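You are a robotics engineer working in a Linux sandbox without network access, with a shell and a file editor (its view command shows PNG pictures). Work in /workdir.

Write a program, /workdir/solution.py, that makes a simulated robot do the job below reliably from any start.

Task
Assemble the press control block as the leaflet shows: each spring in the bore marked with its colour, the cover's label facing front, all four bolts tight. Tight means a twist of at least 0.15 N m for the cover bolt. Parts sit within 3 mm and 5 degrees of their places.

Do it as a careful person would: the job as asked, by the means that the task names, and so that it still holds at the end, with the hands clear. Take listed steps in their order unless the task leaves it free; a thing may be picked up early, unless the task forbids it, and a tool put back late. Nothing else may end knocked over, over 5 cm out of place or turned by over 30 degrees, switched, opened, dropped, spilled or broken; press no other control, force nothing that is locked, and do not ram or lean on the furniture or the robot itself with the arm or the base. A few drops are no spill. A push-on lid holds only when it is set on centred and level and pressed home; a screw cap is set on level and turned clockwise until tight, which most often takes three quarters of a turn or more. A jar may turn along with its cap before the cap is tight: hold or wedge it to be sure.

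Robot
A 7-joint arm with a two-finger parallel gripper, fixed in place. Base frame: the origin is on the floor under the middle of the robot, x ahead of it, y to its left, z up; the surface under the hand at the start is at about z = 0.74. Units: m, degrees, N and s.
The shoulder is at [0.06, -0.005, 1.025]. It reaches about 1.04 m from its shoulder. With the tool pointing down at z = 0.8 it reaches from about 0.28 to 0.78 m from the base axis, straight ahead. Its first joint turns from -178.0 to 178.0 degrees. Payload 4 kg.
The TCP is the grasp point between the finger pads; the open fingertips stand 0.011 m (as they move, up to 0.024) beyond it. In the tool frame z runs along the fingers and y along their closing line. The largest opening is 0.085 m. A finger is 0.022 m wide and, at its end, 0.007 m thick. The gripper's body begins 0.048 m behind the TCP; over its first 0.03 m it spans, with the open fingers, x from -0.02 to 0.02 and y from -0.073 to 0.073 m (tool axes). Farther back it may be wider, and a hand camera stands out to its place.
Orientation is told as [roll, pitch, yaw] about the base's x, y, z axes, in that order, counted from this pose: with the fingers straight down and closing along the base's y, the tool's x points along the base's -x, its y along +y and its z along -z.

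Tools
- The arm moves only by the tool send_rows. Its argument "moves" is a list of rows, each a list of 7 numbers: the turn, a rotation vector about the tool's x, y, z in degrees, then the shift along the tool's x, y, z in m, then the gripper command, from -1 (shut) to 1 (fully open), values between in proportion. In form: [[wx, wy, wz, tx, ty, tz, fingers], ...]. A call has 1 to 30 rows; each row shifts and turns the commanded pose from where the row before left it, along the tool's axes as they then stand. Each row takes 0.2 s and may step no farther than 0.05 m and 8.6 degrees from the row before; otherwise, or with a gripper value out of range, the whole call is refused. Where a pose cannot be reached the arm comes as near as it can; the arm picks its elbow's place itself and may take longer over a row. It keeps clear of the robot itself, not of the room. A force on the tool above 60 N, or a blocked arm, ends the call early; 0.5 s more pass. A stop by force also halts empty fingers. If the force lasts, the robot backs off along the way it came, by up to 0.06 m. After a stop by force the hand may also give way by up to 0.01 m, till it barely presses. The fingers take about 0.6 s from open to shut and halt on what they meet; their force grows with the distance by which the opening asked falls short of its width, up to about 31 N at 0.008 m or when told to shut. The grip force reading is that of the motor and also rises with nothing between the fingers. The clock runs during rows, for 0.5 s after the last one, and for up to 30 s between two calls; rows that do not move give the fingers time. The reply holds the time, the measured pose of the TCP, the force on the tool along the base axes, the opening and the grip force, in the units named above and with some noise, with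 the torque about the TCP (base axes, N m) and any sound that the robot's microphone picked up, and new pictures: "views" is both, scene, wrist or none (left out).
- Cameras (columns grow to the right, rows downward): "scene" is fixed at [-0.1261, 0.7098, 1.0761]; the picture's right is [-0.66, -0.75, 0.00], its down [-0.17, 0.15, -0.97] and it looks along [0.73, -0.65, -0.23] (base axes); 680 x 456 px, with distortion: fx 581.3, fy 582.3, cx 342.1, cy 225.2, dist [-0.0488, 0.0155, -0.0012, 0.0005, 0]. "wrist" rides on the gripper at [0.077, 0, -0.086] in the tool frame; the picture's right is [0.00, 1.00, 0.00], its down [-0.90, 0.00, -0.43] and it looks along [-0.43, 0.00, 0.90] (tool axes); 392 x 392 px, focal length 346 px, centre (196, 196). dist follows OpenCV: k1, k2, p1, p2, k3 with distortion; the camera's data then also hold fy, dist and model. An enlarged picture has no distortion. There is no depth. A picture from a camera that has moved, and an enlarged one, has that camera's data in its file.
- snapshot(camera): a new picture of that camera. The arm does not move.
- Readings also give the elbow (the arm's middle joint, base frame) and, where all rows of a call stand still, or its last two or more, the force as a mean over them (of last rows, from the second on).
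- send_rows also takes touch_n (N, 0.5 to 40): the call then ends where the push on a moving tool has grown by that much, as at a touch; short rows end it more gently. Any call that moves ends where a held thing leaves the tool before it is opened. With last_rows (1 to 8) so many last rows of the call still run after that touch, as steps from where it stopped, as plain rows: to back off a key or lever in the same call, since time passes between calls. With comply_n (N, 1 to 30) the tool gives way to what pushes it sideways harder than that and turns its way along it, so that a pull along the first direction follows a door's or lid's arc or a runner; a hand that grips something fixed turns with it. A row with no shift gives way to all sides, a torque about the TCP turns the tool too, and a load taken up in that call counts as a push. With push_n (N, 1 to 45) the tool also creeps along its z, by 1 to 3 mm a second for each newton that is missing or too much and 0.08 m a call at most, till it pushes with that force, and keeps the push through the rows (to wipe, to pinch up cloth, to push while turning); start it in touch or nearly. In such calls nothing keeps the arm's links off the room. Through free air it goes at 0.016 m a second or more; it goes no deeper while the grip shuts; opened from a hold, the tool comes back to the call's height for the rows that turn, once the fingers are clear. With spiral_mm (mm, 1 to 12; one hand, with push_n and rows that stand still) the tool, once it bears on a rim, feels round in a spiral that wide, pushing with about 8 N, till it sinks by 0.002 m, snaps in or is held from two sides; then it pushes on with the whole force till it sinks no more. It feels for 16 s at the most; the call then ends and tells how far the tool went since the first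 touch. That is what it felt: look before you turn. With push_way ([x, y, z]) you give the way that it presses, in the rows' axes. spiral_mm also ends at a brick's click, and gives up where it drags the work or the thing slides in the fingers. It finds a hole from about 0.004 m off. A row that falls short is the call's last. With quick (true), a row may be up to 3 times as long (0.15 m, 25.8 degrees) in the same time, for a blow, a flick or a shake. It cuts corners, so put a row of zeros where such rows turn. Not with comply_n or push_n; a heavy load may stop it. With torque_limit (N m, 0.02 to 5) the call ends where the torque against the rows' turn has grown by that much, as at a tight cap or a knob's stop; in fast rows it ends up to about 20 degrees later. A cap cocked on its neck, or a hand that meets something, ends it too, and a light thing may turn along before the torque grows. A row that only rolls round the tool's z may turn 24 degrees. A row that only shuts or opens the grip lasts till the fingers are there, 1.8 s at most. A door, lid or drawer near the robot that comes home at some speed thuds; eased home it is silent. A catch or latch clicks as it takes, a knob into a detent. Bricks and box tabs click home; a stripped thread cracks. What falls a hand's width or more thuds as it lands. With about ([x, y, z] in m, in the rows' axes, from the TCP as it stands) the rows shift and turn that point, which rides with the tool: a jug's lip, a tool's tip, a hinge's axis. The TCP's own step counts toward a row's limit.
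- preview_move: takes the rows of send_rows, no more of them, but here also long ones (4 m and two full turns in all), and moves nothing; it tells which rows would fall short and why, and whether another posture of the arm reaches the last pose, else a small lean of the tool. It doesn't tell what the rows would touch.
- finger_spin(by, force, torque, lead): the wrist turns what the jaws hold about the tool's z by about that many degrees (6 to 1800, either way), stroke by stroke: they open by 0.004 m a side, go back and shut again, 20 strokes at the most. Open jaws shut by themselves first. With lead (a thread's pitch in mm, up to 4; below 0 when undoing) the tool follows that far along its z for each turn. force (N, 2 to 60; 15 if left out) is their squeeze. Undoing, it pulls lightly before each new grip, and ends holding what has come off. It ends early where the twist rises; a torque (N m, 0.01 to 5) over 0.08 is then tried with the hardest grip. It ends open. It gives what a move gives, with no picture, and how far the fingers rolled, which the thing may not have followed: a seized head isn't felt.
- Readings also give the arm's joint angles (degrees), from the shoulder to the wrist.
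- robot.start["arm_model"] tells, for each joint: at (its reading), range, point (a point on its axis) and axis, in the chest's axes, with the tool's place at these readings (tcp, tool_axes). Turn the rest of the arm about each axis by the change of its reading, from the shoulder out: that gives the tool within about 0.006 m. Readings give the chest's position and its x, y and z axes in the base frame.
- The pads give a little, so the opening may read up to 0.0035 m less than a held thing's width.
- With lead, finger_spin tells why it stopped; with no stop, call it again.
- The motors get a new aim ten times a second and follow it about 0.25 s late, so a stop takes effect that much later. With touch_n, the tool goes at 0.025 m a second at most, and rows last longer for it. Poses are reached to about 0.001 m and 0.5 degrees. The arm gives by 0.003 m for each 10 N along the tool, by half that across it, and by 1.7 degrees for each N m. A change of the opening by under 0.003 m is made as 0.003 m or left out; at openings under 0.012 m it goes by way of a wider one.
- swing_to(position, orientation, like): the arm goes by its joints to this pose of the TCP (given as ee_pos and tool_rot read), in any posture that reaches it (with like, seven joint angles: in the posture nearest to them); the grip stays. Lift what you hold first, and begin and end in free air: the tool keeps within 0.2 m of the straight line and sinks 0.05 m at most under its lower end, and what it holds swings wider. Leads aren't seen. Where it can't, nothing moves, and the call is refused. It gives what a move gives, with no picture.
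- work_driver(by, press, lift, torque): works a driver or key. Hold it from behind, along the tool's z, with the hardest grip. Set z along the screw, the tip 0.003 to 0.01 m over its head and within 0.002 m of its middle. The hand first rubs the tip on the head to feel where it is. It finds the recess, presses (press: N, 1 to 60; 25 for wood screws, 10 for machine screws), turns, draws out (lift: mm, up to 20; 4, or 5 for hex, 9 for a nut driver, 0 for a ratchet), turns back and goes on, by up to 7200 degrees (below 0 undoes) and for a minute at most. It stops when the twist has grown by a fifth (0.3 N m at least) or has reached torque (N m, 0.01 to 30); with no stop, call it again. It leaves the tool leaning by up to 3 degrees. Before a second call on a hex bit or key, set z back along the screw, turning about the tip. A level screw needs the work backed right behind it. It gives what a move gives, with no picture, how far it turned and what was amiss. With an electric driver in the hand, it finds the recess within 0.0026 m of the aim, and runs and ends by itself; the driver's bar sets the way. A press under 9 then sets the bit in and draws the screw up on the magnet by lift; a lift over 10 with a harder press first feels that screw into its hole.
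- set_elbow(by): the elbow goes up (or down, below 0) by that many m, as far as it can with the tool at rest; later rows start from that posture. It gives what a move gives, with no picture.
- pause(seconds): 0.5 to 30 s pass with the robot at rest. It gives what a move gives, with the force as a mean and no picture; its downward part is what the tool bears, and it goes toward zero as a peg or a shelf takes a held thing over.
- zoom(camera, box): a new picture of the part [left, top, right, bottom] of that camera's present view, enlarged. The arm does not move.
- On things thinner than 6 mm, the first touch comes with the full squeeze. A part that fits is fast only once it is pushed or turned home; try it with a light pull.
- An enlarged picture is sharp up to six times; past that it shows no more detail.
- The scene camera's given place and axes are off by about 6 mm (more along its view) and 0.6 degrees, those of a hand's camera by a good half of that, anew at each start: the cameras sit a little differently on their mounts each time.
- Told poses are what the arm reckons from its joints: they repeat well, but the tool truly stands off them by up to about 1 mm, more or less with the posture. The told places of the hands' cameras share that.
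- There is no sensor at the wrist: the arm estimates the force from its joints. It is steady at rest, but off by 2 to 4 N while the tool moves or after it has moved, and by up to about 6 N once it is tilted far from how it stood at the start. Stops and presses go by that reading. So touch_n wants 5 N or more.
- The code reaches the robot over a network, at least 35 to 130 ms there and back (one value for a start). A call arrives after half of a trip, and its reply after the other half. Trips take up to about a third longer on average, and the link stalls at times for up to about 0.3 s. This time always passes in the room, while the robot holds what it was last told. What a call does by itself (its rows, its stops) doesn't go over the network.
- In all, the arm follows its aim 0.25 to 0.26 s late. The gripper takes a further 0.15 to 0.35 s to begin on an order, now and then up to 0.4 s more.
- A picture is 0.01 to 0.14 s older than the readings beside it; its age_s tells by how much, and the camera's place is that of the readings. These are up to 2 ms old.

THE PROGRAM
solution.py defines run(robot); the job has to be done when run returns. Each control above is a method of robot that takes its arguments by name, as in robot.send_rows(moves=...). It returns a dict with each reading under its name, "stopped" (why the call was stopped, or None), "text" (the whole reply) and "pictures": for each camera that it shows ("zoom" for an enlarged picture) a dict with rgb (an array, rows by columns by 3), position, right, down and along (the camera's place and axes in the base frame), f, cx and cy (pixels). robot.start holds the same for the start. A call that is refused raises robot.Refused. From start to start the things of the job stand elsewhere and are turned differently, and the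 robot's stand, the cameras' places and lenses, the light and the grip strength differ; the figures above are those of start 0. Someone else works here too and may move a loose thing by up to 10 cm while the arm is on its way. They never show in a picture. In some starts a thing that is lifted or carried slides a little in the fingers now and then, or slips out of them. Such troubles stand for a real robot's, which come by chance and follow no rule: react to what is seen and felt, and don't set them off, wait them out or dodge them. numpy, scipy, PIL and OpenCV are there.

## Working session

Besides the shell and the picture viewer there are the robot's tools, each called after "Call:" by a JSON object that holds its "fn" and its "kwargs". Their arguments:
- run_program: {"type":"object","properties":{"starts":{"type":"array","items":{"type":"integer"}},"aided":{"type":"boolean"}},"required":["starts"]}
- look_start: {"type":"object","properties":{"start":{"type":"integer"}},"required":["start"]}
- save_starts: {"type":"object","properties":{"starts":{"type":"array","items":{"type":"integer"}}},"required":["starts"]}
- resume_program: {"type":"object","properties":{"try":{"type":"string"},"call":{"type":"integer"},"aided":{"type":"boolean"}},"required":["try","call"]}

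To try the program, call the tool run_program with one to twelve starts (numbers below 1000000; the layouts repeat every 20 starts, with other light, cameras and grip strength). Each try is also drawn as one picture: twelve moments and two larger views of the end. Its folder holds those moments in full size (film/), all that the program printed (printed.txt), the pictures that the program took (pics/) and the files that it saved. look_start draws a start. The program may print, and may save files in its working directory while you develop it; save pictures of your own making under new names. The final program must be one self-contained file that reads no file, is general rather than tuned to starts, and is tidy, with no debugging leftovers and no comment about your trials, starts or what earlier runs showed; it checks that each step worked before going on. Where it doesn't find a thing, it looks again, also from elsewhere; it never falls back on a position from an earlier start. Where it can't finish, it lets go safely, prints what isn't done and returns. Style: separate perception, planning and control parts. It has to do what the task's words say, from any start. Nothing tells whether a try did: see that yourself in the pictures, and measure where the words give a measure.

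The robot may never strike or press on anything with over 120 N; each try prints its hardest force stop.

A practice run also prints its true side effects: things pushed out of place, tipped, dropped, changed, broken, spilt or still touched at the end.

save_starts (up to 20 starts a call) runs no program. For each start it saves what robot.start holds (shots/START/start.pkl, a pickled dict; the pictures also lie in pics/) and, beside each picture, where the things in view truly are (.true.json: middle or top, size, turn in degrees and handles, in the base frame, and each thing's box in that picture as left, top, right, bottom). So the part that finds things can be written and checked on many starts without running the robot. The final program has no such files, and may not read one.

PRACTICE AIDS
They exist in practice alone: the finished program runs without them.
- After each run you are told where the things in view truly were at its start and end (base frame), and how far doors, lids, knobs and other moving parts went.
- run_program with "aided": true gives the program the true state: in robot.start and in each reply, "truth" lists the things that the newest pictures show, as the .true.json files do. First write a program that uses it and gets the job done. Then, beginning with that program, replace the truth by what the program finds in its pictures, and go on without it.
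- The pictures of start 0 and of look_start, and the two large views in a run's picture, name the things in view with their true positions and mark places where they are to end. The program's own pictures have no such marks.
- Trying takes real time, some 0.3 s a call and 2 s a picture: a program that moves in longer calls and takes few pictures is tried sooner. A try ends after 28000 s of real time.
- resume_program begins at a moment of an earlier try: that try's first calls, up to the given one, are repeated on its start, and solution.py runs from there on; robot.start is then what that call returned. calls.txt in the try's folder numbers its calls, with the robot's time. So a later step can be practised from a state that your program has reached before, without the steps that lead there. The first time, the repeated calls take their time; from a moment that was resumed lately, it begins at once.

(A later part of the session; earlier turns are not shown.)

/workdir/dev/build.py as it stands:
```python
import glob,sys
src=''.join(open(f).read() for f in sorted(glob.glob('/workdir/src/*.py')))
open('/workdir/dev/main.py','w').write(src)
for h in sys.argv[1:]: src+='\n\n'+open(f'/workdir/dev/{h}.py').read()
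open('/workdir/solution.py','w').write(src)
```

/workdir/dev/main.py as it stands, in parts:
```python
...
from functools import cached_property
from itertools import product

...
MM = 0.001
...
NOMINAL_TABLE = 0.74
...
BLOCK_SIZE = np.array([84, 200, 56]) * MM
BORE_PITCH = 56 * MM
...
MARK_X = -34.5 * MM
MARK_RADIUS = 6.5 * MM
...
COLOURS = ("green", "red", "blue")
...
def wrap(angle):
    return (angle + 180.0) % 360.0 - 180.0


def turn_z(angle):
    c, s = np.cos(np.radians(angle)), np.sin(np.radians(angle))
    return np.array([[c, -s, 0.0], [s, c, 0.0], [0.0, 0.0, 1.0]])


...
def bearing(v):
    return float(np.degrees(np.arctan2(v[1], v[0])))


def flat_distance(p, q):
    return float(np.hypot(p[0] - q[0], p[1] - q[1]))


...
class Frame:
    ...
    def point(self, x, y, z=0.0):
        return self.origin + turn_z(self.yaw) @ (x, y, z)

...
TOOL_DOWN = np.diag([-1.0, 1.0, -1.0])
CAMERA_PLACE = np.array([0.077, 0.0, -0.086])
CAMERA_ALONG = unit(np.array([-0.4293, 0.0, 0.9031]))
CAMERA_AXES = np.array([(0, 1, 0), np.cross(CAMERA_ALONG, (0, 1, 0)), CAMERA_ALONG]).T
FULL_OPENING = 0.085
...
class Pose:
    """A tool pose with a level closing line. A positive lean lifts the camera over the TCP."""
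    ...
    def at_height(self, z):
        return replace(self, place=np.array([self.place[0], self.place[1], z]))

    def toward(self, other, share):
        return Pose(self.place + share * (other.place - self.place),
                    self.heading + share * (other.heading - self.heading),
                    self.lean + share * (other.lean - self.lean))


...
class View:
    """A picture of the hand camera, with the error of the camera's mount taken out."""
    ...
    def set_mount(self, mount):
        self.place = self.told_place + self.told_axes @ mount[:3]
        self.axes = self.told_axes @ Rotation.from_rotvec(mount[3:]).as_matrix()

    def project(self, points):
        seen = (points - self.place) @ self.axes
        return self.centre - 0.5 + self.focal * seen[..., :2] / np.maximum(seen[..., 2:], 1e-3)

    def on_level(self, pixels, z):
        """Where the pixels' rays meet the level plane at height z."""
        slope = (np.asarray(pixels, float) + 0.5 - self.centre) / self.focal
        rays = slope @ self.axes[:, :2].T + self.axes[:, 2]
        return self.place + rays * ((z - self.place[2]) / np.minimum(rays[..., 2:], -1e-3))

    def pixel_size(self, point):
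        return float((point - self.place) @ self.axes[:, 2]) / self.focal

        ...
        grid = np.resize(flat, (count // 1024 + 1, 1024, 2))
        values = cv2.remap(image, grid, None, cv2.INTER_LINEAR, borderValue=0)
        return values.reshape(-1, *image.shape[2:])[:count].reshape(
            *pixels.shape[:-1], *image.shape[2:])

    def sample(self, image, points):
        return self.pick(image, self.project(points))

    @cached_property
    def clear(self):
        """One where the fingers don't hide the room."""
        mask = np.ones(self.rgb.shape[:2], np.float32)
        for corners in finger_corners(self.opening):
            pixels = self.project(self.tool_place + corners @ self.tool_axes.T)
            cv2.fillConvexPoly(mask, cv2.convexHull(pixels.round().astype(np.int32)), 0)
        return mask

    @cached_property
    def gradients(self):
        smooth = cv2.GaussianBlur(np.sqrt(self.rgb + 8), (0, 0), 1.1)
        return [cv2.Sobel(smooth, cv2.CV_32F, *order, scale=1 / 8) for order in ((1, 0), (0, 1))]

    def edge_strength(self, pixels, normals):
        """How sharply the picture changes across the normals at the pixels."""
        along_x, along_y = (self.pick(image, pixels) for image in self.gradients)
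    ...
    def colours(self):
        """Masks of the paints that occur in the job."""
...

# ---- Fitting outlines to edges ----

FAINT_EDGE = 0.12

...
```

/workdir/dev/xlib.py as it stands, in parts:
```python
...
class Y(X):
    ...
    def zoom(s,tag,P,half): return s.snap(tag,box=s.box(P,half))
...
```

View /workdir/dev/t2.png

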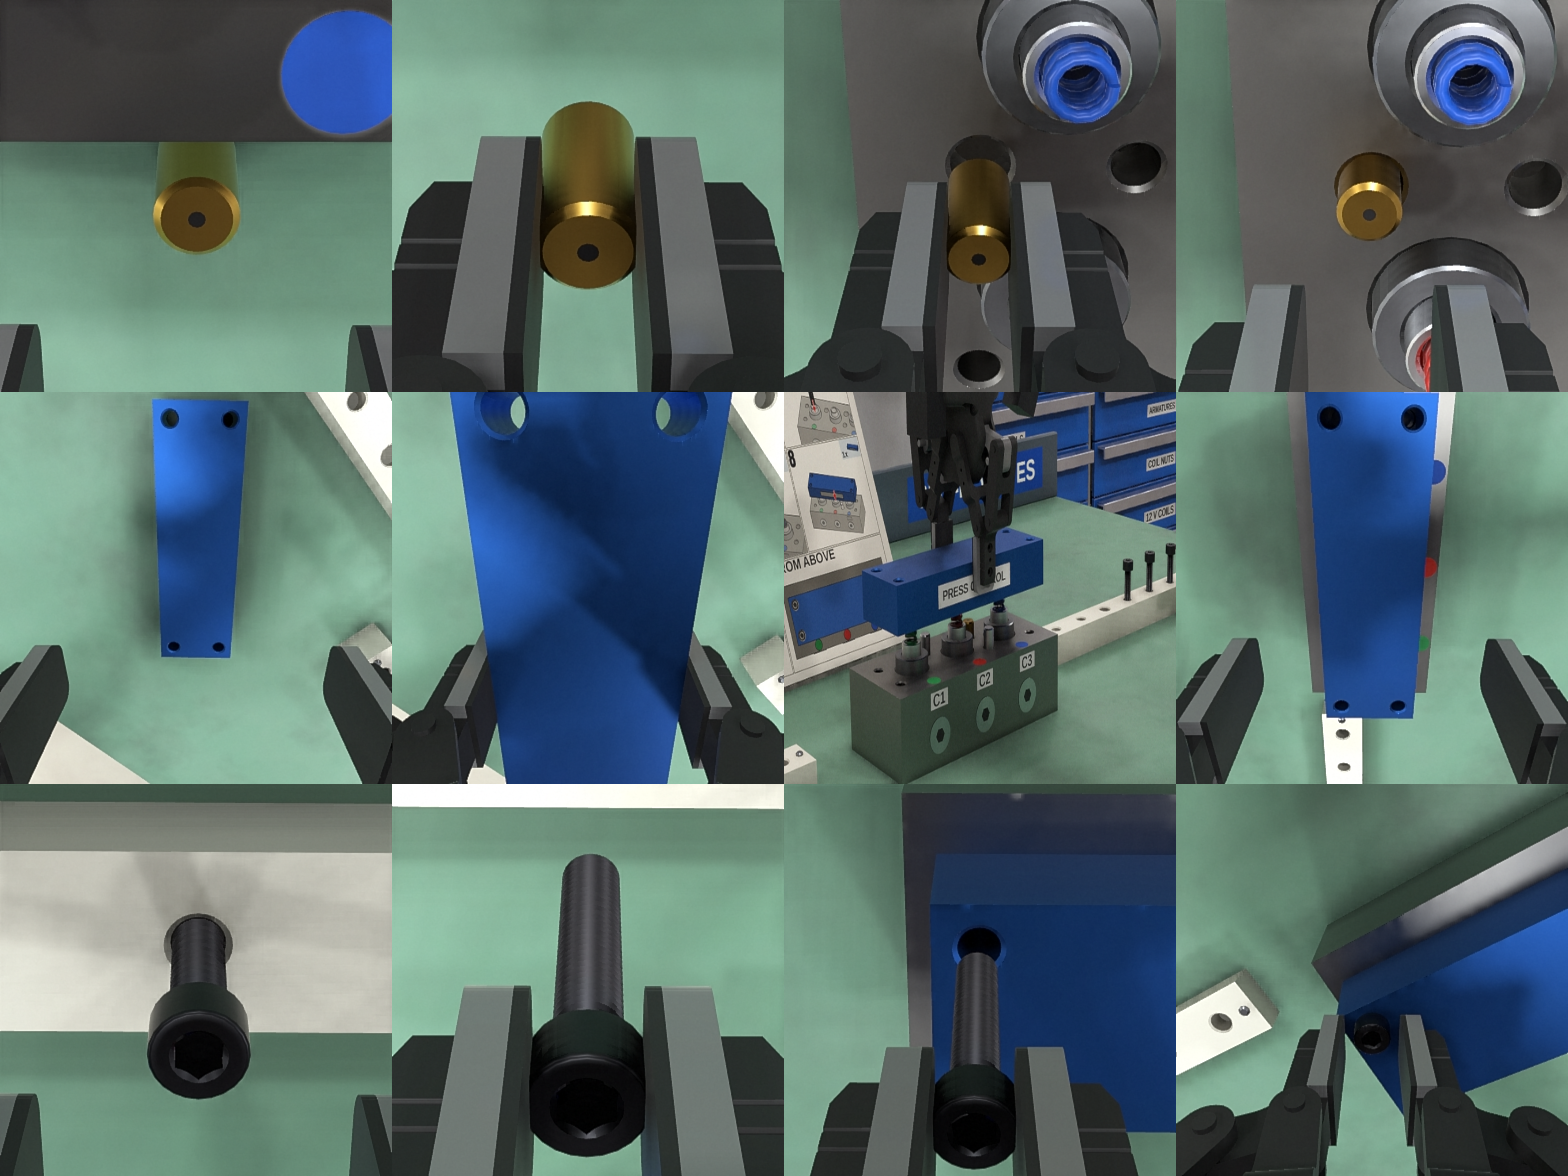

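View /workdir/dev/sheet0.png

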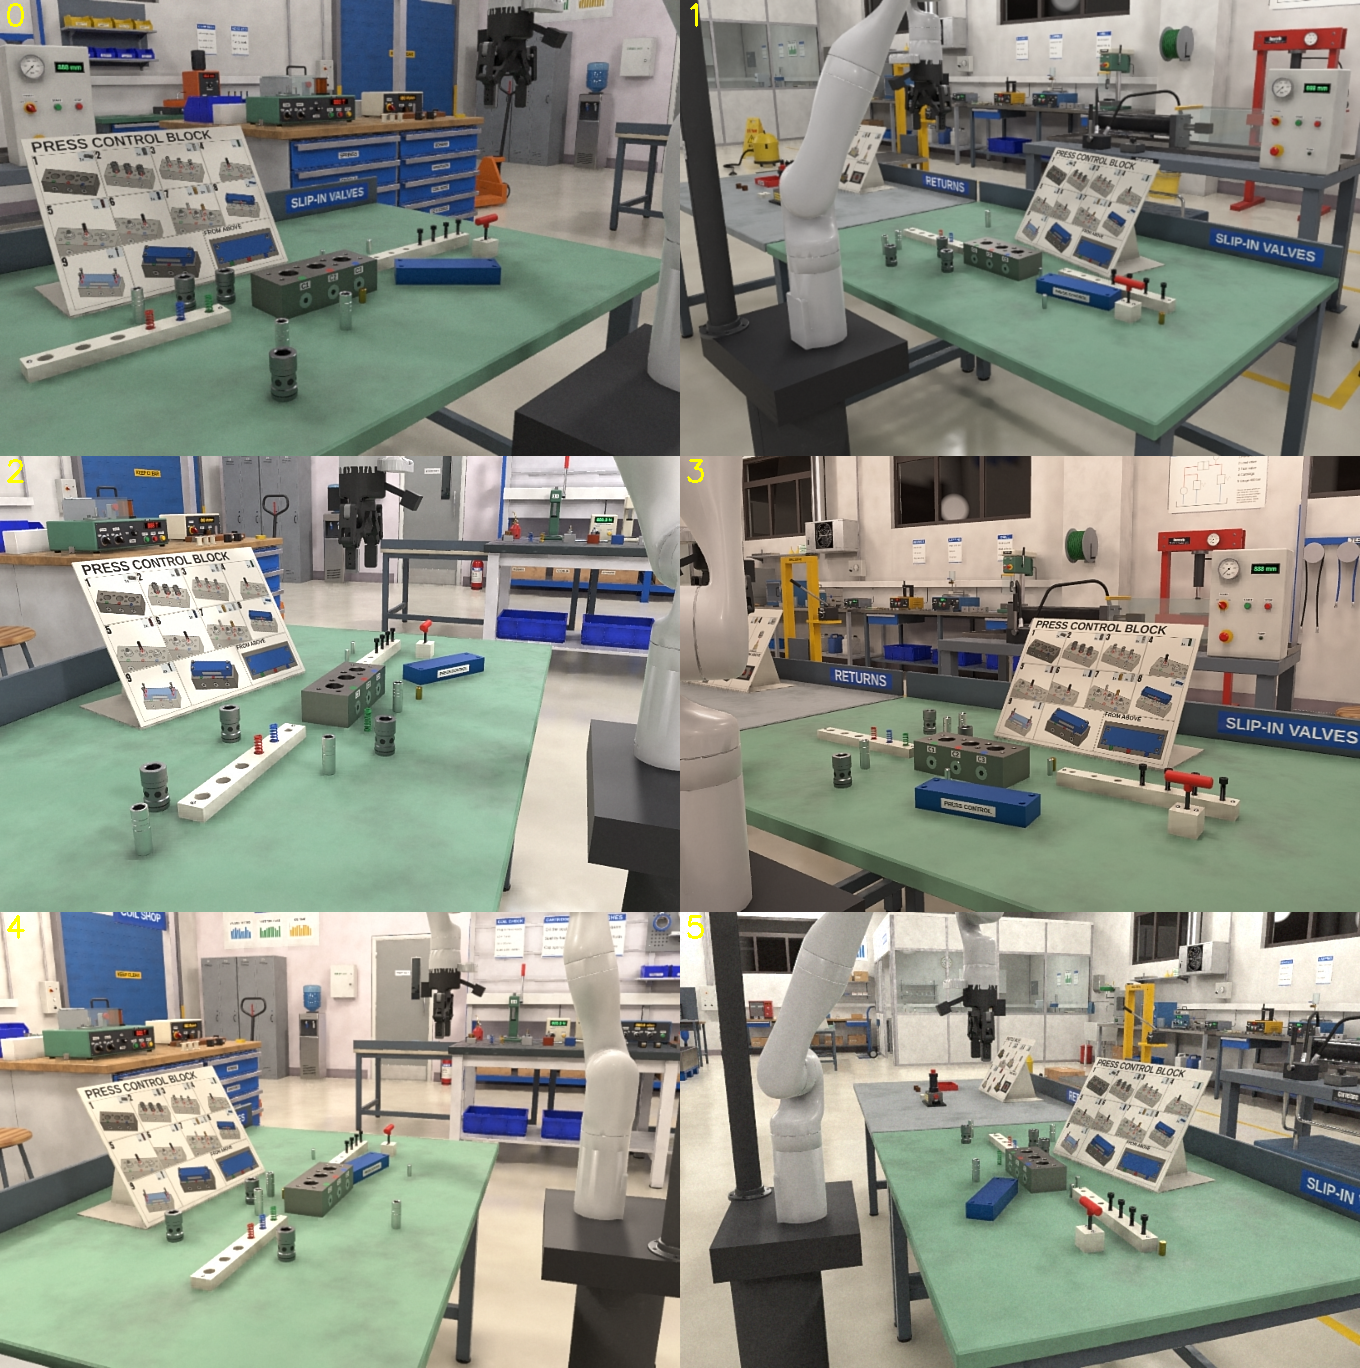

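```bash
cd /workdir; python3 - <<'E'
import pickle,json,numpy as np,glob
s=pickle.load(open('shots/0/start.pkl','rb'))
print({k:v for k,v in s.items() if k not in('pictures','text')})
print({k:v for k,v in s['pictures']['wrist'].items() if k!='rgb'})
for i in range(20):
    s=pickle.load(open(f'shots/{i}/start.pkl','rb')); w=s['pictures']['wrist']
    print(i,s['chest position'],s['ee_pos'],s['tool_rot'],s['joint angles'],w['f'],w['cx'],w['cy'],w.get('dist'),w['rgb'].shape, np.round(np.array(w['position'])-s['ee_pos'],4))
print(glob.glob('shots/0/**',recursive=True))
t=json.load(open(glob.glob('shots/0/**/*scene*true.json',recursive=True)[0])); print(t if isinstance(t,dict) and len(str(t))<1500 else str(t)[:1500])
E
```

```text
{'stopped': None, 'time': 0.0, 'ee_pos': [0.4335, -0.1529, 1.0545], 'tool_rot': [0.0, 0.0, 0.0], 'ft_force': [0.0, 0.0, 0.0], 'wrist_torque': [0.0, 0.0, 0.0], 'grip_width': 0.0852, 'gripper_force': 0.0, 'joint angles': [-1.2, 13.8, 27.4, 90.2, -6.4, 77.5, -150.6], 'elbow': [0.163, -0.0078, 1.4331], 'chest position': [-0.0, -0.0002, 1.0249], 'chest axes': [[1.0, 0.0004, 0.0], [-0.0004, 1.0, 0.0], [0.0, 0.0, 1.0]], 'arm_model': {'at': [-1.24, 13.79, 27.4, 90.25, -6.41, 77.54, -150.62], 'range': [[-175.0, 175.0], [-126.0, 126.0], [-175.0, 175.0], [2.0, 145.0], [-175.0, 175.0], [-117.0, 117.0], [-175.0, 175.0]], 'point': [[0.06, 0.0, -0.1284], [0.0599, -0.0054, 0.0], [0.1099, -0.0128, 0.2043], [0.163, -0.0083, 0.4079], [0.3433, -0.1025, 0.3623], [0.4335, -0.1531, 0.3394], [0.4336, -0.1531, 0.1719]], 'axis': [[0.0, 0.0, 1.0], [0.0217, 0.9998, 0.0], [-0.2383, 0.0052, -0.9712], [0.4662, 0.8779, -0.1097], [-0.851, 0.4789, 0.2158], [0.4903, 0.8716, -0.0007], [0.0004, 0.0006, 1.0]], 'slides': [False, False, False, False, False, False, False], 'tcp': [0.4335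, -0.1531, 0.0299], 'tool_axes': [[-1.0, -0.0004, 0.0004], [-0.0004, 1.0, -0.0006], [-0.0004, -0.0006, -1.0]]}}
{'position': array([ 0.3573, -0.1534,  1.1407]), 'right': array([-7.e-04,  1.e+00, -3.e-04]), 'down': array([9.031e-01, 6.000e-04, 4.293e-01]), 'along': array([ 0.4293,  0.    , -0.9031]), 'f': 345.5, 'cx': 196.0, 'cy': 196.0, 'age_s': 0.035}
0 [-0.0, -0.0002, 1.0249] [0.4335, -0.1529, 1.0545] [0.0, 0.0, 0.0] [-1.2, 13.8, 27.4, 90.2, -6.4, 77.5, -150.6] 345.5 196.0 196.0 None (392, 392, 3) [-0.0762 -0.0005  0.0862]
1 [-0.0001, -0.0, 1.0247] [0.4361, 0.1449, 1.0999] [-0.3, -0.1, 0.3] [-22.5, 24.0, -67.0, 81.0, 22.3, 89.3, 137.3] 345.5 196.0 196.0 None (392, 392, 3) [-0.0765  0.      0.0857]
2 [0.0001, 0.0001, 1.0248] [0.543, -0.0274, 1.0004] [0.0, -0.1, 0.0] [23.7, 29.6, 44.0, 82.7, -20.8, 75.9, -158.4] 345.5 196.0 196.0 None (392, 392, 3) [-0.0772  0.0004  0.0861]
3 [-0.0, -0.0, 1.0247] [0.3019, 0.3467, 0.9971] [-0.1, 0.1, 0.1] [51.8, 18.5, -4.2, 93.6, 1.4, 68.2, 123.8] 345.5 196.0 196.0 None (392, 392, 3) [-0.0773  0.0002  0.0861]
4 [0.0, -0.0001, 1.0248] [0.4236, -0.1907, 1.0874] [-0.1, 0.0, 0.1] [0.0, 14.7, 37.1, 84.2, -8.8, 84.0, -142.8] 345.5 196.0 196.0 None (392, 392, 3) [-0.0772 -0.0005  0.0863]
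5 [-0.0, -0.0002, 1.0248] [0.4498, 0.0955, 1.0405] [0.0, 0.0, 0.1] [-29.9, 25.1, -64.1, 90.5, 22.9, 78.8, 143.4] 345.5 196.0 196.0 None (392, 392, 3) [-0.0773 -0.0001  0.0858]
6 [-0.0002, 0.0, 1.0249] [0.4284, -0.1671, 1.0561] [0.0, -0.1, 0.0] [13.7, 16.8, 51.6, 90.6, -13.4, 79.0, -140.8] 345.5 196.0 196.0 None (392, 392, 3) [-0.0768 -0.0003  0.0857]
7 [-0.0002, 0.0001, 1.0248] [0.4693, 0.2044, 1.032] [0.0, 0.0, 0.0] [0.5, 26.3, -40.5, 81.7, 17.1, 78.2, 138.5] 345.5 196.0 196.0 None (392, 392, 3) [-0.0763 -0.0004  0.0859]
8 [0.0001, 0.0003, 1.0248] [0.2921, 0.3554, 1.0824] [0.0, 0.0, 0.1] [58.0, 15.4, 1.8, 81.6, -0.5, 82.9, 123.9] 345.5 196.0 196.0 None (392, 392, 3) [-0.0765  0.0001  0.0857]
9 [-0.0001, -0.0, 1.0247] [0.5323, -0.1097, 1.0133] [-0.1, 0.0, 0.0] [13.1, 29.1, 43.0, 80.6, -19.7, 78.0, -149.6] 345.5 196.0 196.0 None (392, 392, 3) [-0.0771 -0.0003  0.086 ]
10 [-0.0002, -0.0002, 1.0247] [0.4287, -0.1654, 1.0938] [0.0, 0.0, 0.0] [-0.8, 13.1, 30.7, 84.2, -6.7, 84.5, -148.5] 345.5 196.0 196.0 None (392, 392, 3) [-0.0769 -0.0005  0.0859]
11 [-0.0001, -0.0, 1.0247] [0.3937, 0.2009, 1.098] [0.1, -0.1, 0.1] [1.7, 13.7, -37.8, 84.3, 8.3, 84.8, 140.6] 345.5 196.0 196.0 None (392, 392, 3) [-0.0773  0.      0.0859]
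12 [0.0, 0.0001, 1.0248] [0.4143, -0.1994, 1.0891] [0.0, 0.0, 0.1] [-0.7, 14.2, 38.3, 84.7, -8.8, 84.1, -141.0] 345.5 196.0 196.0 None (392, 392, 3) [-0.0763 -0.0005  0.0851]
13 [0.0001, -0.0001, 1.0247] [0.3852, -0.3013, 1.0813] [0.1, 0.1, -0.1] [-28.1, 18.4, 21.5, 78.6, -6.7, 84.3, -130.7] 345.5 196.0 196.0 None (392, 392, 3) [-0.077   0.0003  0.0857]
14 [-0.0001, 0.0, 1.025] [0.3186, 0.3315, 1.0012] [0.0, 0.0, 0.0] [51.7, 17.7, -0.2, 93.7, 0.0, 68.6, 128.1] 345.5 196.0 196.0 None (392, 392, 3) [-0.0769 -0.0002  0.0861]
15 [0.0, 0.0001, 1.0248] [0.4729, -0.0342, 1.0138] [0.0, 0.0, 0.2] [46.8, 38.0, 89.0, 95.0, -38.2, 85.4, -134.4] 345.5 196.0 196.0 None (392, 392, 3) [-0.0766  0.      0.086 ]
16 [-0.0001, -0.0001, 1.0247] [0.5032, -0.2063, 1.0428] [0.0, 0.0, 0.2] [-3.9, 27.1, 35.0, 75.6, -15.3, 81.9, -141.7] 345.5 196.0 196.0 None (392, 392, 3) [-0.0766 -0.0001  0.0859]
17 [-0.0001, -0.0001, 1.0248] [0.3831, -0.29, 1.0795] [0.0, 0.0, 0.0] [-35.5, 16.8, 9.3, 80.4, -2.7, 83.1, -135.3] 345.5 196.0 196.0 None (392, 392, 3) [-0.077   0.0005  0.0861]
18 [-0.0001, 0.0, 1.0248] [0.3958, -0.2694, 1.0802] [0.0, 0.0, 0.1] [-27.1, 16.4, 16.5, 81.1, -4.7, 83.1, -136.4] 345.5 196.0 196.0 None (392, 392, 3) [-0.0764  0.      0.086 ]
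19 [-0.0002, -0.0001, 1.0249] [0.4145, 0.2004, 1.059] [0.1, 0.0, 0.0] [2.8, 17.0, -35.7, 87.4, 9.9, 78.7, 140.8] 345.5 196.0 196.0 None (392, 392, 3) [-0.0772 -0.0008  0.0859]
['shots/0/', 'shots/0/start.pkl', 'shots/0/pics', 'shots/0/pics/000_wrist.true.json', 'shots/0/pics/000_scene.png', 'shots/0/pics/000_wrist.json', 'shots/0/pics/000_scene.json', 'shots/0/pics/000_scene.true.json', 'shots/0/pics/000_wrist.png']
{'time_s': 0.0, 'things': [{'name': 'valve cage', 'centre': [0.666, 0.271, 0.767], 'size': [0.031, 0.031, 0.054], 'yaw': -66.0, 'tilt': 0, 'foot_top_z': [0.74, 0.794], 'box': [215, 268, 235, 305]}, {'name': 'hollow poppet', 'centre': [0.434, 0.325, 0.767], 'size': [0.018, 0.018, 0.054], 'yaw': -10.0, 'tilt': 0, 'foot_top_z': [0.74, 0.794], 'box': [275, 318, 290, 348]}, {'name': 'green poppet spring', 'centre': [0.605, 0.335, 0.766], 'size': [0.012, 0.012, 0.038], 'yaw': -90.0, 'tilt': 0, 'foot_top_z': [0.747, 0.785], 'box': [204, 294, 213, 313]}, {'name': 'valve cage', 'centre': [0.682, 0.334, 0.767], 'size': [0.031, 0.031, 0.054], 'yaw': 115.0, 'tilt': 0, 'foot_top_z': [0.74, 0.794], 'box': [174, 273, 197, 312]}, {'name': 'hollow poppet', 'centre': [0.68, 0.412, 0.767], 'size': [0.018, 0.018, 0.054], 'yaw': -100.0, 'tilt': 0, 'foot_top_z': [0.74, 0.794], 'box': [131, 286, 146, 324]}, {'name': 'red poppet spring', 'centre': [0.605, 0.427, 0.766], 'size': [0.012, 0.012, 0.038], 'yaw': -90.0, 'tilt': 0, 'foot_top_z': [0.747, 0.785], 'box': [145, 309, 155, 330]}, {'name': 'valve cage', 'centre': [0.359, 0.377, 0.767], 'size': [0.031, 0.031, 0.054], 'yaw': 57.0, 'tilt': 0, 'foot_top_z': [0.74, 0.794], 'box': [269, 346, 298, 402]}, {'name': 'hollow poppet', 'centre': [0.453, 0.199, 0.767], 'size': [0.018, 0.018, 0.054], 'yaw': -92.0, 'tilt': 0, 'foot_top_z': [0.74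, 0.794], 'box': [339, 291, 352, 330]}, {'name': 'blue poppet spring', 'centre': [0.605, 0.381, 0.766], 'size': [0.012,
```

```bash
cd /workdir; cat runs/*/printed.txt | grep -oE "(stopped|out of reach|the held|heard|touch|blocked)[^|]{0,160}" | sed -E 's/[0-9.-]+/N/g' | sort | uniq -c | sort -rn | head -30; head -c 1500 runs/015_start0/calls.txt; ls runs/015_start0
```

```text
      6 stopped', 'text', 'time', 'ee_pos', 'tool_rot', 'ft_force', 'mean force', 'wrist_torque', 'grip_width', 'gripper_force', 'joint angles', 'elbow', 'chest position', 'ch
      5 stopped in row N: the force on the tool changed by as much as was asked; the commanded pose now lies on the row's line, as far along as the tool got stopped in row N: 
      2 stopped: the twist has grown
      2 stopped: the twist at the wrist rose to the torque asked for
      2 stopped: the jaws are shut, and hold nothing
      2 stopped: the bit has found no recess
      2 stopped in row N: the torque grew by the amount asked; the commanded pose is now the measu
      2 out of reach, approached as far as the arm can: row N (row N
      1 stopped: the held thing left the tool; the commanded pose is 
      1 stopped: the grip shut on nothing
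      1 stopped: the driver slides in the grip
      1 stopped', 'text', 'time', 'ee_pos', 'tool_rot', 'ft_force', 'wrist_torque', 'grip_width', 'gripper_force', 'joint angles', 'elbow', 'chest position', 'chest axes', 'tr
      1 stopped', 'text', 'taken', 'truth', 'pictures'])
      1 stopped in row N: the held thing left the tool; the commanded pose is now the measured one
      1 heard: thud 
1 5.4 s send_rows
2 6.6 s send_rows
3 8.6 s send_rows
4 9.6 s send_rows
5 9.6 s zoom
6 12.6 s send_rows
7 14.4 s send_rows
8 15.6 s send_rows
9 15.7 s zoom
10 16.4 s send_rows
11 19.4 s send_rows
12 20.4 s send_rows
13 21.1 s send_rows
14 21.2 s zoom
15 23.6 s send_rows
16 24.7 s send_rows
17 25.7 s send_rows
18 25.8 s zoom
19 26.7 s send_rows
20 32.1 s send_rows
21 33.0 s send_rows
22 33.1 s zoom
23 36.1 s send_rows
24 37.7 s send_rows
25 38.9 s send_rows
26 39.0 s zoom
27 39.9 s send_rows
28 45.3 s send_rows
29 46.4 s send_rows
30 47.2 s send_rows
31 47.2 s zoom
32 49.6 s send_rows
33 50.8 s send_rows
34 51.7 s send_rows
35 51.8 s zoom
36 53.3 s send_rows
37 58.9 s send_rows
38 60.0 s send_rows
39 60.0 s zoom
40 63.1 s send_rows
41 64.8 s send_rows
42 66.0 s send_rows
43 66.0 s zoom
44 66.9 s send_rows
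45 72.3 s send_rows
46 73.3 s send_rows
47 74.1 s send_rows
48 74.1 s zoom
49 76.6 s send_rows
50 77.7 s send_rows
51 78.7 s send_rows
52 78.7 s snapshot
53 81.7 s send_rows
54 82.8 s pause
55 83.8 s pause
56 84.9 s pause
57 86.1 s send_rows
58 87.7 s send_rows
59 89.1 s send_rows
60 89.1 s zoom
61 91.7 s send_rows
62 92.8 s send_rows
63 94.0 s send_rows
64 94.0 s zoom
65 94.8 s send_rows
66 97.8 s send_rows
67 99.1 s send_rows
68 99.2 s zoom
69 101.5 s send_rows
70 102.7 s send_rows
71 103.6 s send_rows
72 103.7 s zoom
73 105.0 s send_rows
74 107.9 s send_rows
75 109.3 s send_rows
76 109.3 s zoom
77 111.9 s send_rows
78 113.0 s send_rows
79 114.4 s send_rows
80 114.4 s zoom
calls.txt
film
film.png
log.pkl
pics
printed.txt
solution.py
```

```bash
cd /workdir
cat > src/c_block.py <<'E'
# ---- The block and the camera's mount ----

@dataclass
class Block(Frame):
    """The block's frame, with the place along it of each colour's bore."""
    bore_y: dict

    @property
    def table(self):
        return float(self.origin[2] - BLOCK_SIZE[2])

    def mark(self, colour):
        return self.point(MARK_X, self.bore_y[colour])


def find_marks(view, level, tolerance):
    """The round colour marks that could lie at this height, as (colour, place)."""
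    marks = []
    for colour in COLOURS:
        mask = (view.colours[colour] * view.clear).astype(np.uint8)
        for rim in cv2.findContours(mask, cv2.RETR_EXTERNAL, cv2.CHAIN_APPROX_NONE)[0]:
            rim = rim[:, 0]
            if len(rim) < 12 or rim.min() < 1 or rim.max() > len(mask) - 2:
                continue
            points = view.on_level(rim, level)
            moments = cv2.moments((points[:, :2] - points[0, :2]).astype(np.float32) / MM)
            if moments["m00"] <= 0:
                continue
            place = points[0] + np.array([moments["m10"], moments["m01"], 0]) / moments["m00"] * MM
            pixel = view.pixel_size(place)
            radii = np.linalg.norm(points - place, axis=1) + pixel / 2
            if (abs(radii.mean() - MARK_RADIUS) < tolerance * MARK_RADIUS + pixel / 2
                    and radii.std() < 0.06 * MARK_RADIUS + 0.3 * pixel):
                marks.append((colour, place))
    return marks


def find_block(view, level):
    """The block, from its three marks in a row and the bores behind them; None if unseen."""
    marks = find_marks(view, level, tolerance=0.25)
    for first, middle, last in permutations(marks, 3):
        span = first[1] - last[1]
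        if (len({first[0], middle[0], last[0]}) < 3
                or abs(np.linalg.norm(span) / (2 * BORE_PITCH) - 1) > 0.12
                or np.linalg.norm(last[1] + span / 2 - middle[1]) > 3 * MM):
            continue
        yaw = wrap(bearing(span) - 90)
        block = Block(middle[1] - turn_z(yaw) @ (MARK_X, 0, 0), yaw,
                      {first[0]: BORE_PITCH, middle[0]: 0.0, last[0]: -BORE_PITCH})
        behind, before = (np.array([block.point(MARK_X + x, y) for y in np.linspace(-0.09, 0.09, 30)
                                    for x in side * np.array([0.012, 0.02, 0.05, 0.065])])
                          for side in (1, -1))
        if view.sample(view.bare_table, behind).mean() < 0.25 < view.sample(
                view.bare_table, before).mean():
            return block
    return None


def sight_marks(view, block, reach):
    """Where the view shows the block's marks, if within `reach` of their places."""
    return {colour: place for colour, place in find_marks(view, block.origin[2], tolerance=0.15)
            if flat_distance(place, block.mark(colour)) < reach}


def calibrate(views, block):
    """The camera's mount and the block's frame that agree with all sightings of the marks."""
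    sightings = [(view, colour, view.project(place)) for view in views
                 for colour, place in sight_marks(view, block, reach=0.03).items()]
    if len({id(view) for view, _, _ in sightings}) < 0.7 * len(views):
        return None
    spread = np.array([5 * MM] * 3 + [0.008] * 3 + [0.03] * 3 + [5.0])

    def solution(scaled):
        values = scaled * spread
        return values[:6], replace(block, origin=block.origin + values[6:9],
                                   yaw=block.yaw + values[9])

    def misfit(scaled):
        mount, placed = solution(scaled)
        for view in views:
            view.set_mount(mount)
        gaps = [(view.project(placed.mark(colour)) - pixel) * view.pixel_size(placed.mark(colour))
                for view, colour, pixel in sightings]
        return np.r_[np.ravel(gaps) / (0.3 * MM), scaled]

    fit = least_squares(misfit, np.zeros(10), loss="soft_l1", f_scale=2.0)
    if np.median(np.abs(fit.fun[:-10])) > 2.5:
        return None
    return solution(fit.x)


E
python3 - <<'E'
import re
p='/workdir/src/a_model.py'; s=open(p).read()
s=s.replace("from itertools import product","from itertools import permutations, product")
open(p,'w').write(s)
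p='/workdir/src/b_view.py'; s=open(p).read()
s=s.replace('''

# ---- Fitting outlines to edges ----''','''
    @cached_property
    def bare_table(self):
        """One where the picture has the table's green hue."""
        red, green, blue = cv2.split(cv2.GaussianBlur(self.rgb, (0, 0), 0.7) + 6)
        return ((green > 1.12 * red) & (green > 1.05 * blue)).astype(np.float32)


# ---- Fitting outlines to edges ----''')
open(p,'w').write(s)
E
cat > src/f_reach.py <<'E'
# ======================================================================================
# Planning
# ======================================================================================

SHOULDER = np.array([0.06, 0.0, 1.025])
UPPER_ARM, FOREARM, WRIST_TO_TCP = 0.4208, 0.3143, 0.3095
LONGEST_STRETCH = 0.715
WRIST_BEND_LIMIT, WRIST_ROLL_LIMIT = 110.0, 140.0
NADIR_LEAN = 25.4


def natural_heading(place):
    """The heading with the wrist in the middle of its roll and the camera on the far side."""
    return bearing(place - SHOULDER) + 180.0


def unwound(pose):
    """The same pose with its heading counted from the middle of the wrist's roll."""
    natural = natural_heading(pose.place)
    return replace(pose, heading=natural + wrap(pose.heading - natural))


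def reachable(pose, slack=0.0):
    """Whether the arm, with its elbow up, takes the pose with some of its range to spare."""
    along = pose.axes[:, 2]
    wrist = pose.place - WRIST_TO_TCP * along - SHOULDER
    stretch, radius = np.linalg.norm(wrist), np.hypot(*wrist[:2])
    if not (0.28 < stretch < LONGEST_STRETCH + slack and radius > 0.14):
        return False
    rise = np.arcsin(wrist[2] / stretch) - np.arccos(
        (FOREARM ** 2 + stretch ** 2 - UPPER_ARM ** 2) / (2 * FOREARM * stretch))
    forearm = np.r_[np.cos(rise) * wrist[:2] / radius, np.sin(rise)]
    return forearm @ along > np.cos(np.radians(WRIST_BEND_LIMIT))


def viewpoint(target, distance, heading, lean):
    """The pose from which the camera looks straight at the target from that distance."""
    axes = Pose(target, heading, lean).axes
    return Pose(target - axes @ (CAMERA_PLACE + distance * CAMERA_ALONG), heading, lean)


def overview(target, height):
    """The most upright view of the target, from that height over it, that the arm reaches."""
    for lean in np.arange(NADIR_LEAN, 75, 3):
        distance = height / np.cos(np.radians(lean - NADIR_LEAN))
        pose = viewpoint(target, distance, natural_heading(target), lean)
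        if reachable(pose):
            return pose
    return None


def search_poses():
    """High views over the whole bench, from its middle outward."""
    targets = [SHOULDER * (1, 1, 0) + turn_z(angle) @ (radius, 0, NOMINAL_TABLE)
               for radius in (0.52, 0.72) for angle in (10, 45, -25, 80, -60)]
    return [pose for pose in (overview(target, 0.55) for target in targets) if pose]


def calibration_poses(block):
    """Views of the block's marks from all sides."""
    target = block.point(MARK_X, 0)
    poses = [viewpoint(target, distance, natural_heading(target) + twist, lean)
             for twist, lean, distance in ((0, 35, 0.24), (-45, 15, 0.3), (-90, 35, 0.22),
                                           (-90, 0, 0.22), (0, 0, 0.24), (45, 15, 0.3),
                                           (90, 0, 0.22), (90, 35, 0.22))]
    return [pose for pose in poses if reachable(pose)]


def survey_poses(block):
    """Overlapping views of the table all round the block."""
    lanes = np.linspace(0.45, -0.45, 6)
    spots = [(-0.15, y) for y in lanes] + [(0.1, y) for y in lanes[::-1]]
    poses = [overview(block.point(x, y, -BLOCK_SIZE[2]), 0.43) for x, y in spots]
    return [pose for pose in poses if pose]


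E
cat > src/h_arm.py <<'E'
# ======================================================================================
# Control
# ======================================================================================

class Trouble(Exception):
    """A step went wrong in a way that another attempt may mend."""


class Dropped(Trouble):
    """The held thing has left the fingers."""


class Arm:
    """Moves the tool along poses, works the gripper and takes pictures."""

    LONGEST_STEP, WIDEST_TURN, MOST_ROWS = 0.047, 7.5, 30

    def __init__(self, robot):
        self.robot = robot
        self.mount = np.zeros(6)
        self.note(robot.start)
        self.fingers = self.finger_command(self.opening)

    def note(self, reply):
        self.reply = reply
        self.opening = reply["grip_width"]
        self.place = np.array(reply["ee_pos"])
        self.axes = Rotation.from_euler("xyz", reply["tool_rot"], degrees=True).as_matrix() @ TOOL_DOWN

    @property
    def pose(self):
        """The measured pose; its heading tells how far the wrist is wound."""
        heading = bearing(self.axes[:, 1]) - 90
        along = self.axes[:, 2] @ turn_z(heading)
        wound = natural_heading(self.place) + self.reply["joint angles"][6]
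        return Pose(self.place, wound + wrap(heading - wound),
                    float(np.degrees(np.arctan2(-along[0], -along[2]))))

    @staticmethod
    def finger_command(opening):
        return float(np.clip(2 * opening / FULL_OPENING - 1, -1, 1))

    def still_rows(self, count):
        return [[0, 0, 0, 0, 0, 0, self.fingers]] * count

    def rows_along(self, poses, step):
        """Rows from the measured pose through the poses, so that no error builds up."""
        rows, start, place, axes = [], self.pose, self.place, self.axes
        for goal in poses:
            turn = np.hypot(goal.heading - start.heading, goal.lean - start.lean)
            count = int(max(np.linalg.norm(goal.place - start.place) / step,
                            turn / self.WIDEST_TURN)) + 1
            for share in np.arange(1, count + 1) / count:
                pose = start.toward(goal, share)
                turn = Rotation.from_matrix(axes.T @ pose.axes).as_rotvec(degrees=True)
                rows.append([*turn.tolist(), *((pose.place - place) @ axes).tolist(), self.fingers])
                place, axes = pose.place, pose.axes
            start = goal
        return rows

    def send(self, rows, **options):
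        """Run the rows; tells whether a touch that was asked for ended them."""
        for first in range(0, len(rows), self.MOST_ROWS):
            self.note(self.robot.send_rows(moves=rows[first:first + self.MOST_ROWS], **options))
            stop = self.reply["stopped"]
            if stop and "left the tool" in stop:
                raise Dropped("it slipped out of the fingers")
            if stop and "as was asked" in stop:
                return True
            if stop:
                raise Trouble(stop)
        return False

    def move(self, *poses, step=LONGEST_STEP, rest=0, **options):
        return self.send(self.rows_along(poses, step) + self.still_rows(rest), **options)

    def error_to(self, pose):
        """How far the fingertips are from where the pose has them."""
        turn = Rotation.from_matrix(self.axes.T @ pose.axes).magnitude()
        return max(np.linalg.norm(self.place - pose.place), 0.05 * turn)

    def settle(self, pose, tolerance=0.35 * MM):
        """Correct what the last move left over."""
        for _ in range(3):
            if self.error_to(pose) < tolerance:
                return
            self.move(pose, rest=1)
        if self.error_to(pose) > tolerance + 1.5 * MM:
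            raise Trouble("the arm falls short of its pose")

    def look(self):
        picture = self.robot.snapshot(camera="wrist")["pictures"]["wrist"]
        return View(picture, self.opening, self.mount)

    def look_closely(self, points, margin):
        """An enlarged picture that holds the points and `margin` around them."""
        seen = ((np.atleast_2d(points) - self.place) @ self.axes - CAMERA_PLACE) @ CAMERA_AXES
        camera = self.robot.start["pictures"]["wrist"]
        pixels = (camera["cx"], camera["cy"]) + camera["f"] * seen[:, :2] / seen[:, 2:]
        size = len(camera["rgb"])
        half = np.ptp(pixels, axis=0).max() / 2 + camera["f"] * (margin / seen[:, 2].min() + 0.02)
        half = float(np.clip(half, size / 12, size / 2))
        x, y = np.clip((pixels.min(axis=0) + pixels.max(axis=0)) / 2, half, size - half).tolist()
        reply = self.robot.zoom(camera="wrist", box=[x - half, y - half, x + half, y + half])
        return View(reply["pictures"]["zoom"], self.opening, self.mount)


E
cat > dev/h_collect.py <<'E'
import pickle,time
def run(robot):
    t0=time.time(); arm=Arm(robot); out={'search':[],'cal':[],'survey':[]}
    def look(k):
        pic=robot.snapshot(camera="wrist")["pictures"]["wrist"]; out[k].append((pic,arm.opening)); return View(pic,arm.opening,arm.mount)
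    arm.move(arm.pose.at_height(1.12))
    block=None
    for pose in search_poses():
        arm.move(pose,rest=1)
        block=find_block(look('search'),NOMINAL_TABLE+BLOCK_SIZE[2])
        if block: break
    print(block)
    if block:
        views=[]
        for pose in calibration_poses(block):
            arm.move(pose,rest=2); views.append(look('cal')); print('err %.1f'%(arm.error_to(pose)*1000),arm.reply['joint angles'])
        arm.mount,block=calibrate(views,block); out['mount']=arm.mount; out['block']=(block.origin,block.yaw,block.bore_y)
        ps=survey_poses(block)
        arm.move(arm.pose.at_height(1.06))
        for pose in ps:
            arm.move(pose,rest=1); look('survey'); print('err %.1f'%(arm.error_to(pose)*1000),arm.reply['joint angles'])
        print(np.round(arm.mount*1000,1),np.round(block.origin,4),round(block.yaw,2),block.bore_y,len(views),len(ps),arm.reply['time'],round(time.time()-t0))
    pickle.dump(out,open('survey.pkl','wb'))
E
python3 dev/build.py h_collect; python3 - <<'E'
import sys; sys.path.insert(0,'dev')
from main import *
import pickle
print([ (np.round(p.place,2),round(p.lean)) for p in search_poses()])
for o,y in (((.58,.15,.796),0),((.635,-.05,.796),0),((.635,.15,.796),0),((.445,.445,.796),45)):
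    b=Block(np.array(o),y,{})
    print(len(calibration_poses(b)),[round(p.place[2],3) for p in calibration_poses(b)]); print([(round(p.lean),round(p.place[2],2)) for p in survey_poses(b)])
L=pickle.load(open('runs/005_start0/log.pkl','rb'))
vs=[View(e['pic'],e['w'],np.zeros(6)) for e in L if e['tag']!='leaf']
bs=[find_block(v,.796) for v in vs]; print([b is not None for b in bs]); b=[b for b in bs if b][0]
print(calibrate([v for v in vs if sight_marks(v,b,.03)],b))
E
```

```text
[(array([0.54, 0.08, 1.18]), 25), (array([0.4 , 0.34, 1.18]), 25), (array([ 0.5 , -0.21,  1.18]), 25), (array([0.14, 0.48, 1.18]), 25), (array([ 0.3 , -0.42,  1.18]), 25), (array([0.74, 0.12, 1.18]), 25), (array([0.55, 0.49, 1.18]), 25), (array([ 0.68, -0.29,  1.18]), 25), (array([0.18, 0.68, 1.18]), 25), (array([ 0.4 , -0.6 ,  1.18]), 25)]
8 [np.float64(0.918), np.float64(0.988), np.float64(0.898), np.float64(0.909), np.float64(0.927), np.float64(0.988), np.float64(0.909), np.float64(0.898)]
[(25, np.float64(1.06)), (25, np.float64(1.06)), (25, np.float64(1.06)), (25, np.float64(1.06)), (25, np.float64(1.06)), (25, np.float64(1.06)), (25, np.float64(1.06)), (25, np.float64(1.06)), (25, np.float64(1.06)), (25, np.float64(1.06)), (25, np.float64(1.06)), (31, np.float64(1.06))]
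8 [np.float64(0.918), np.float64(0.988), np.float64(0.898), np.float64(0.909), np.float64(0.927), np.float64(0.988), np.float64(0.909), np.float64(0.898)]
[(25, np.float64(1.06)), (25, np.float64(1.06)), (25, np.float64(1.06)), (25, np.float64(1.06)), (25, np.float64(1.06)), (25, np.float64(1.06)), (28, np.float64(1.06)), (25, np.float64(1.06)), (25, np.float64(1.06)), (25, np.float64(1.06)), (25, np.float64(1.06)), (25, np.float64(1.06))]
8 [np.float64(0.918), np.float64(0.988), np.float64(0.898), np.float64(0.909), np.float64(0.927), np.float64(0.988), np.float64(0.909), np.float64(0.898)]
[(25, np.float64(1.06)), (25, np.float64(1.06)), (25, np.float64(1.06)), (25, np.float64(1.06)), (25, np.float64(1.06)), (25, np.float64(1.06)), (25, np.float64(1.06)), (25, np.float64(1.06)), (25, np.float64(1.06)), (25, np.float64(1.06)), (25, np.float64(1.06)), (34, np.float64(1.06))]
8 [np.float64(0.918), np.float64(0.988), np.float64(0.898), np.float64(0.909), np.float64(0.927), np.float64(0.988), np.float64(0.909), np.float64(0.898)]
[(25, np.float64(1.06)), (25, np.float64(1.06)), (25, np.float64(1.06)), (25, np.float64(1.06)), (25, np.float64(1.06)), (25, np.float64(1.06)), (25, np.float64(1.06)), (25, np.float64(1.06)), (25, np.float64(1.06)), (25, np.float64(1.06)), (25, np.float64(1.06)), (31, np.float64(1.06))]
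[True, True, False, False, False, False, False, False, False, False, False, True, True, False, False, False, False, False, False, False, False, False, True, True, False, False, False, False, False, False, False, False, False, True, True, False, False, False, False, False, False, False, False, False]
(array([-1.80724190e-04,  7.64324123e-04,  7.95727454e-03, -4.41244269e-03,
       -5.11396235e-05, -8.98866075e-04]), Block(origin=array([0.58047745, 0.14968612, 0.79580406]), yaw=np.float64(-0.1168967647585606), bore_y={'green': 0.056, 'red': 0.0, 'blue': -0.056}))
```

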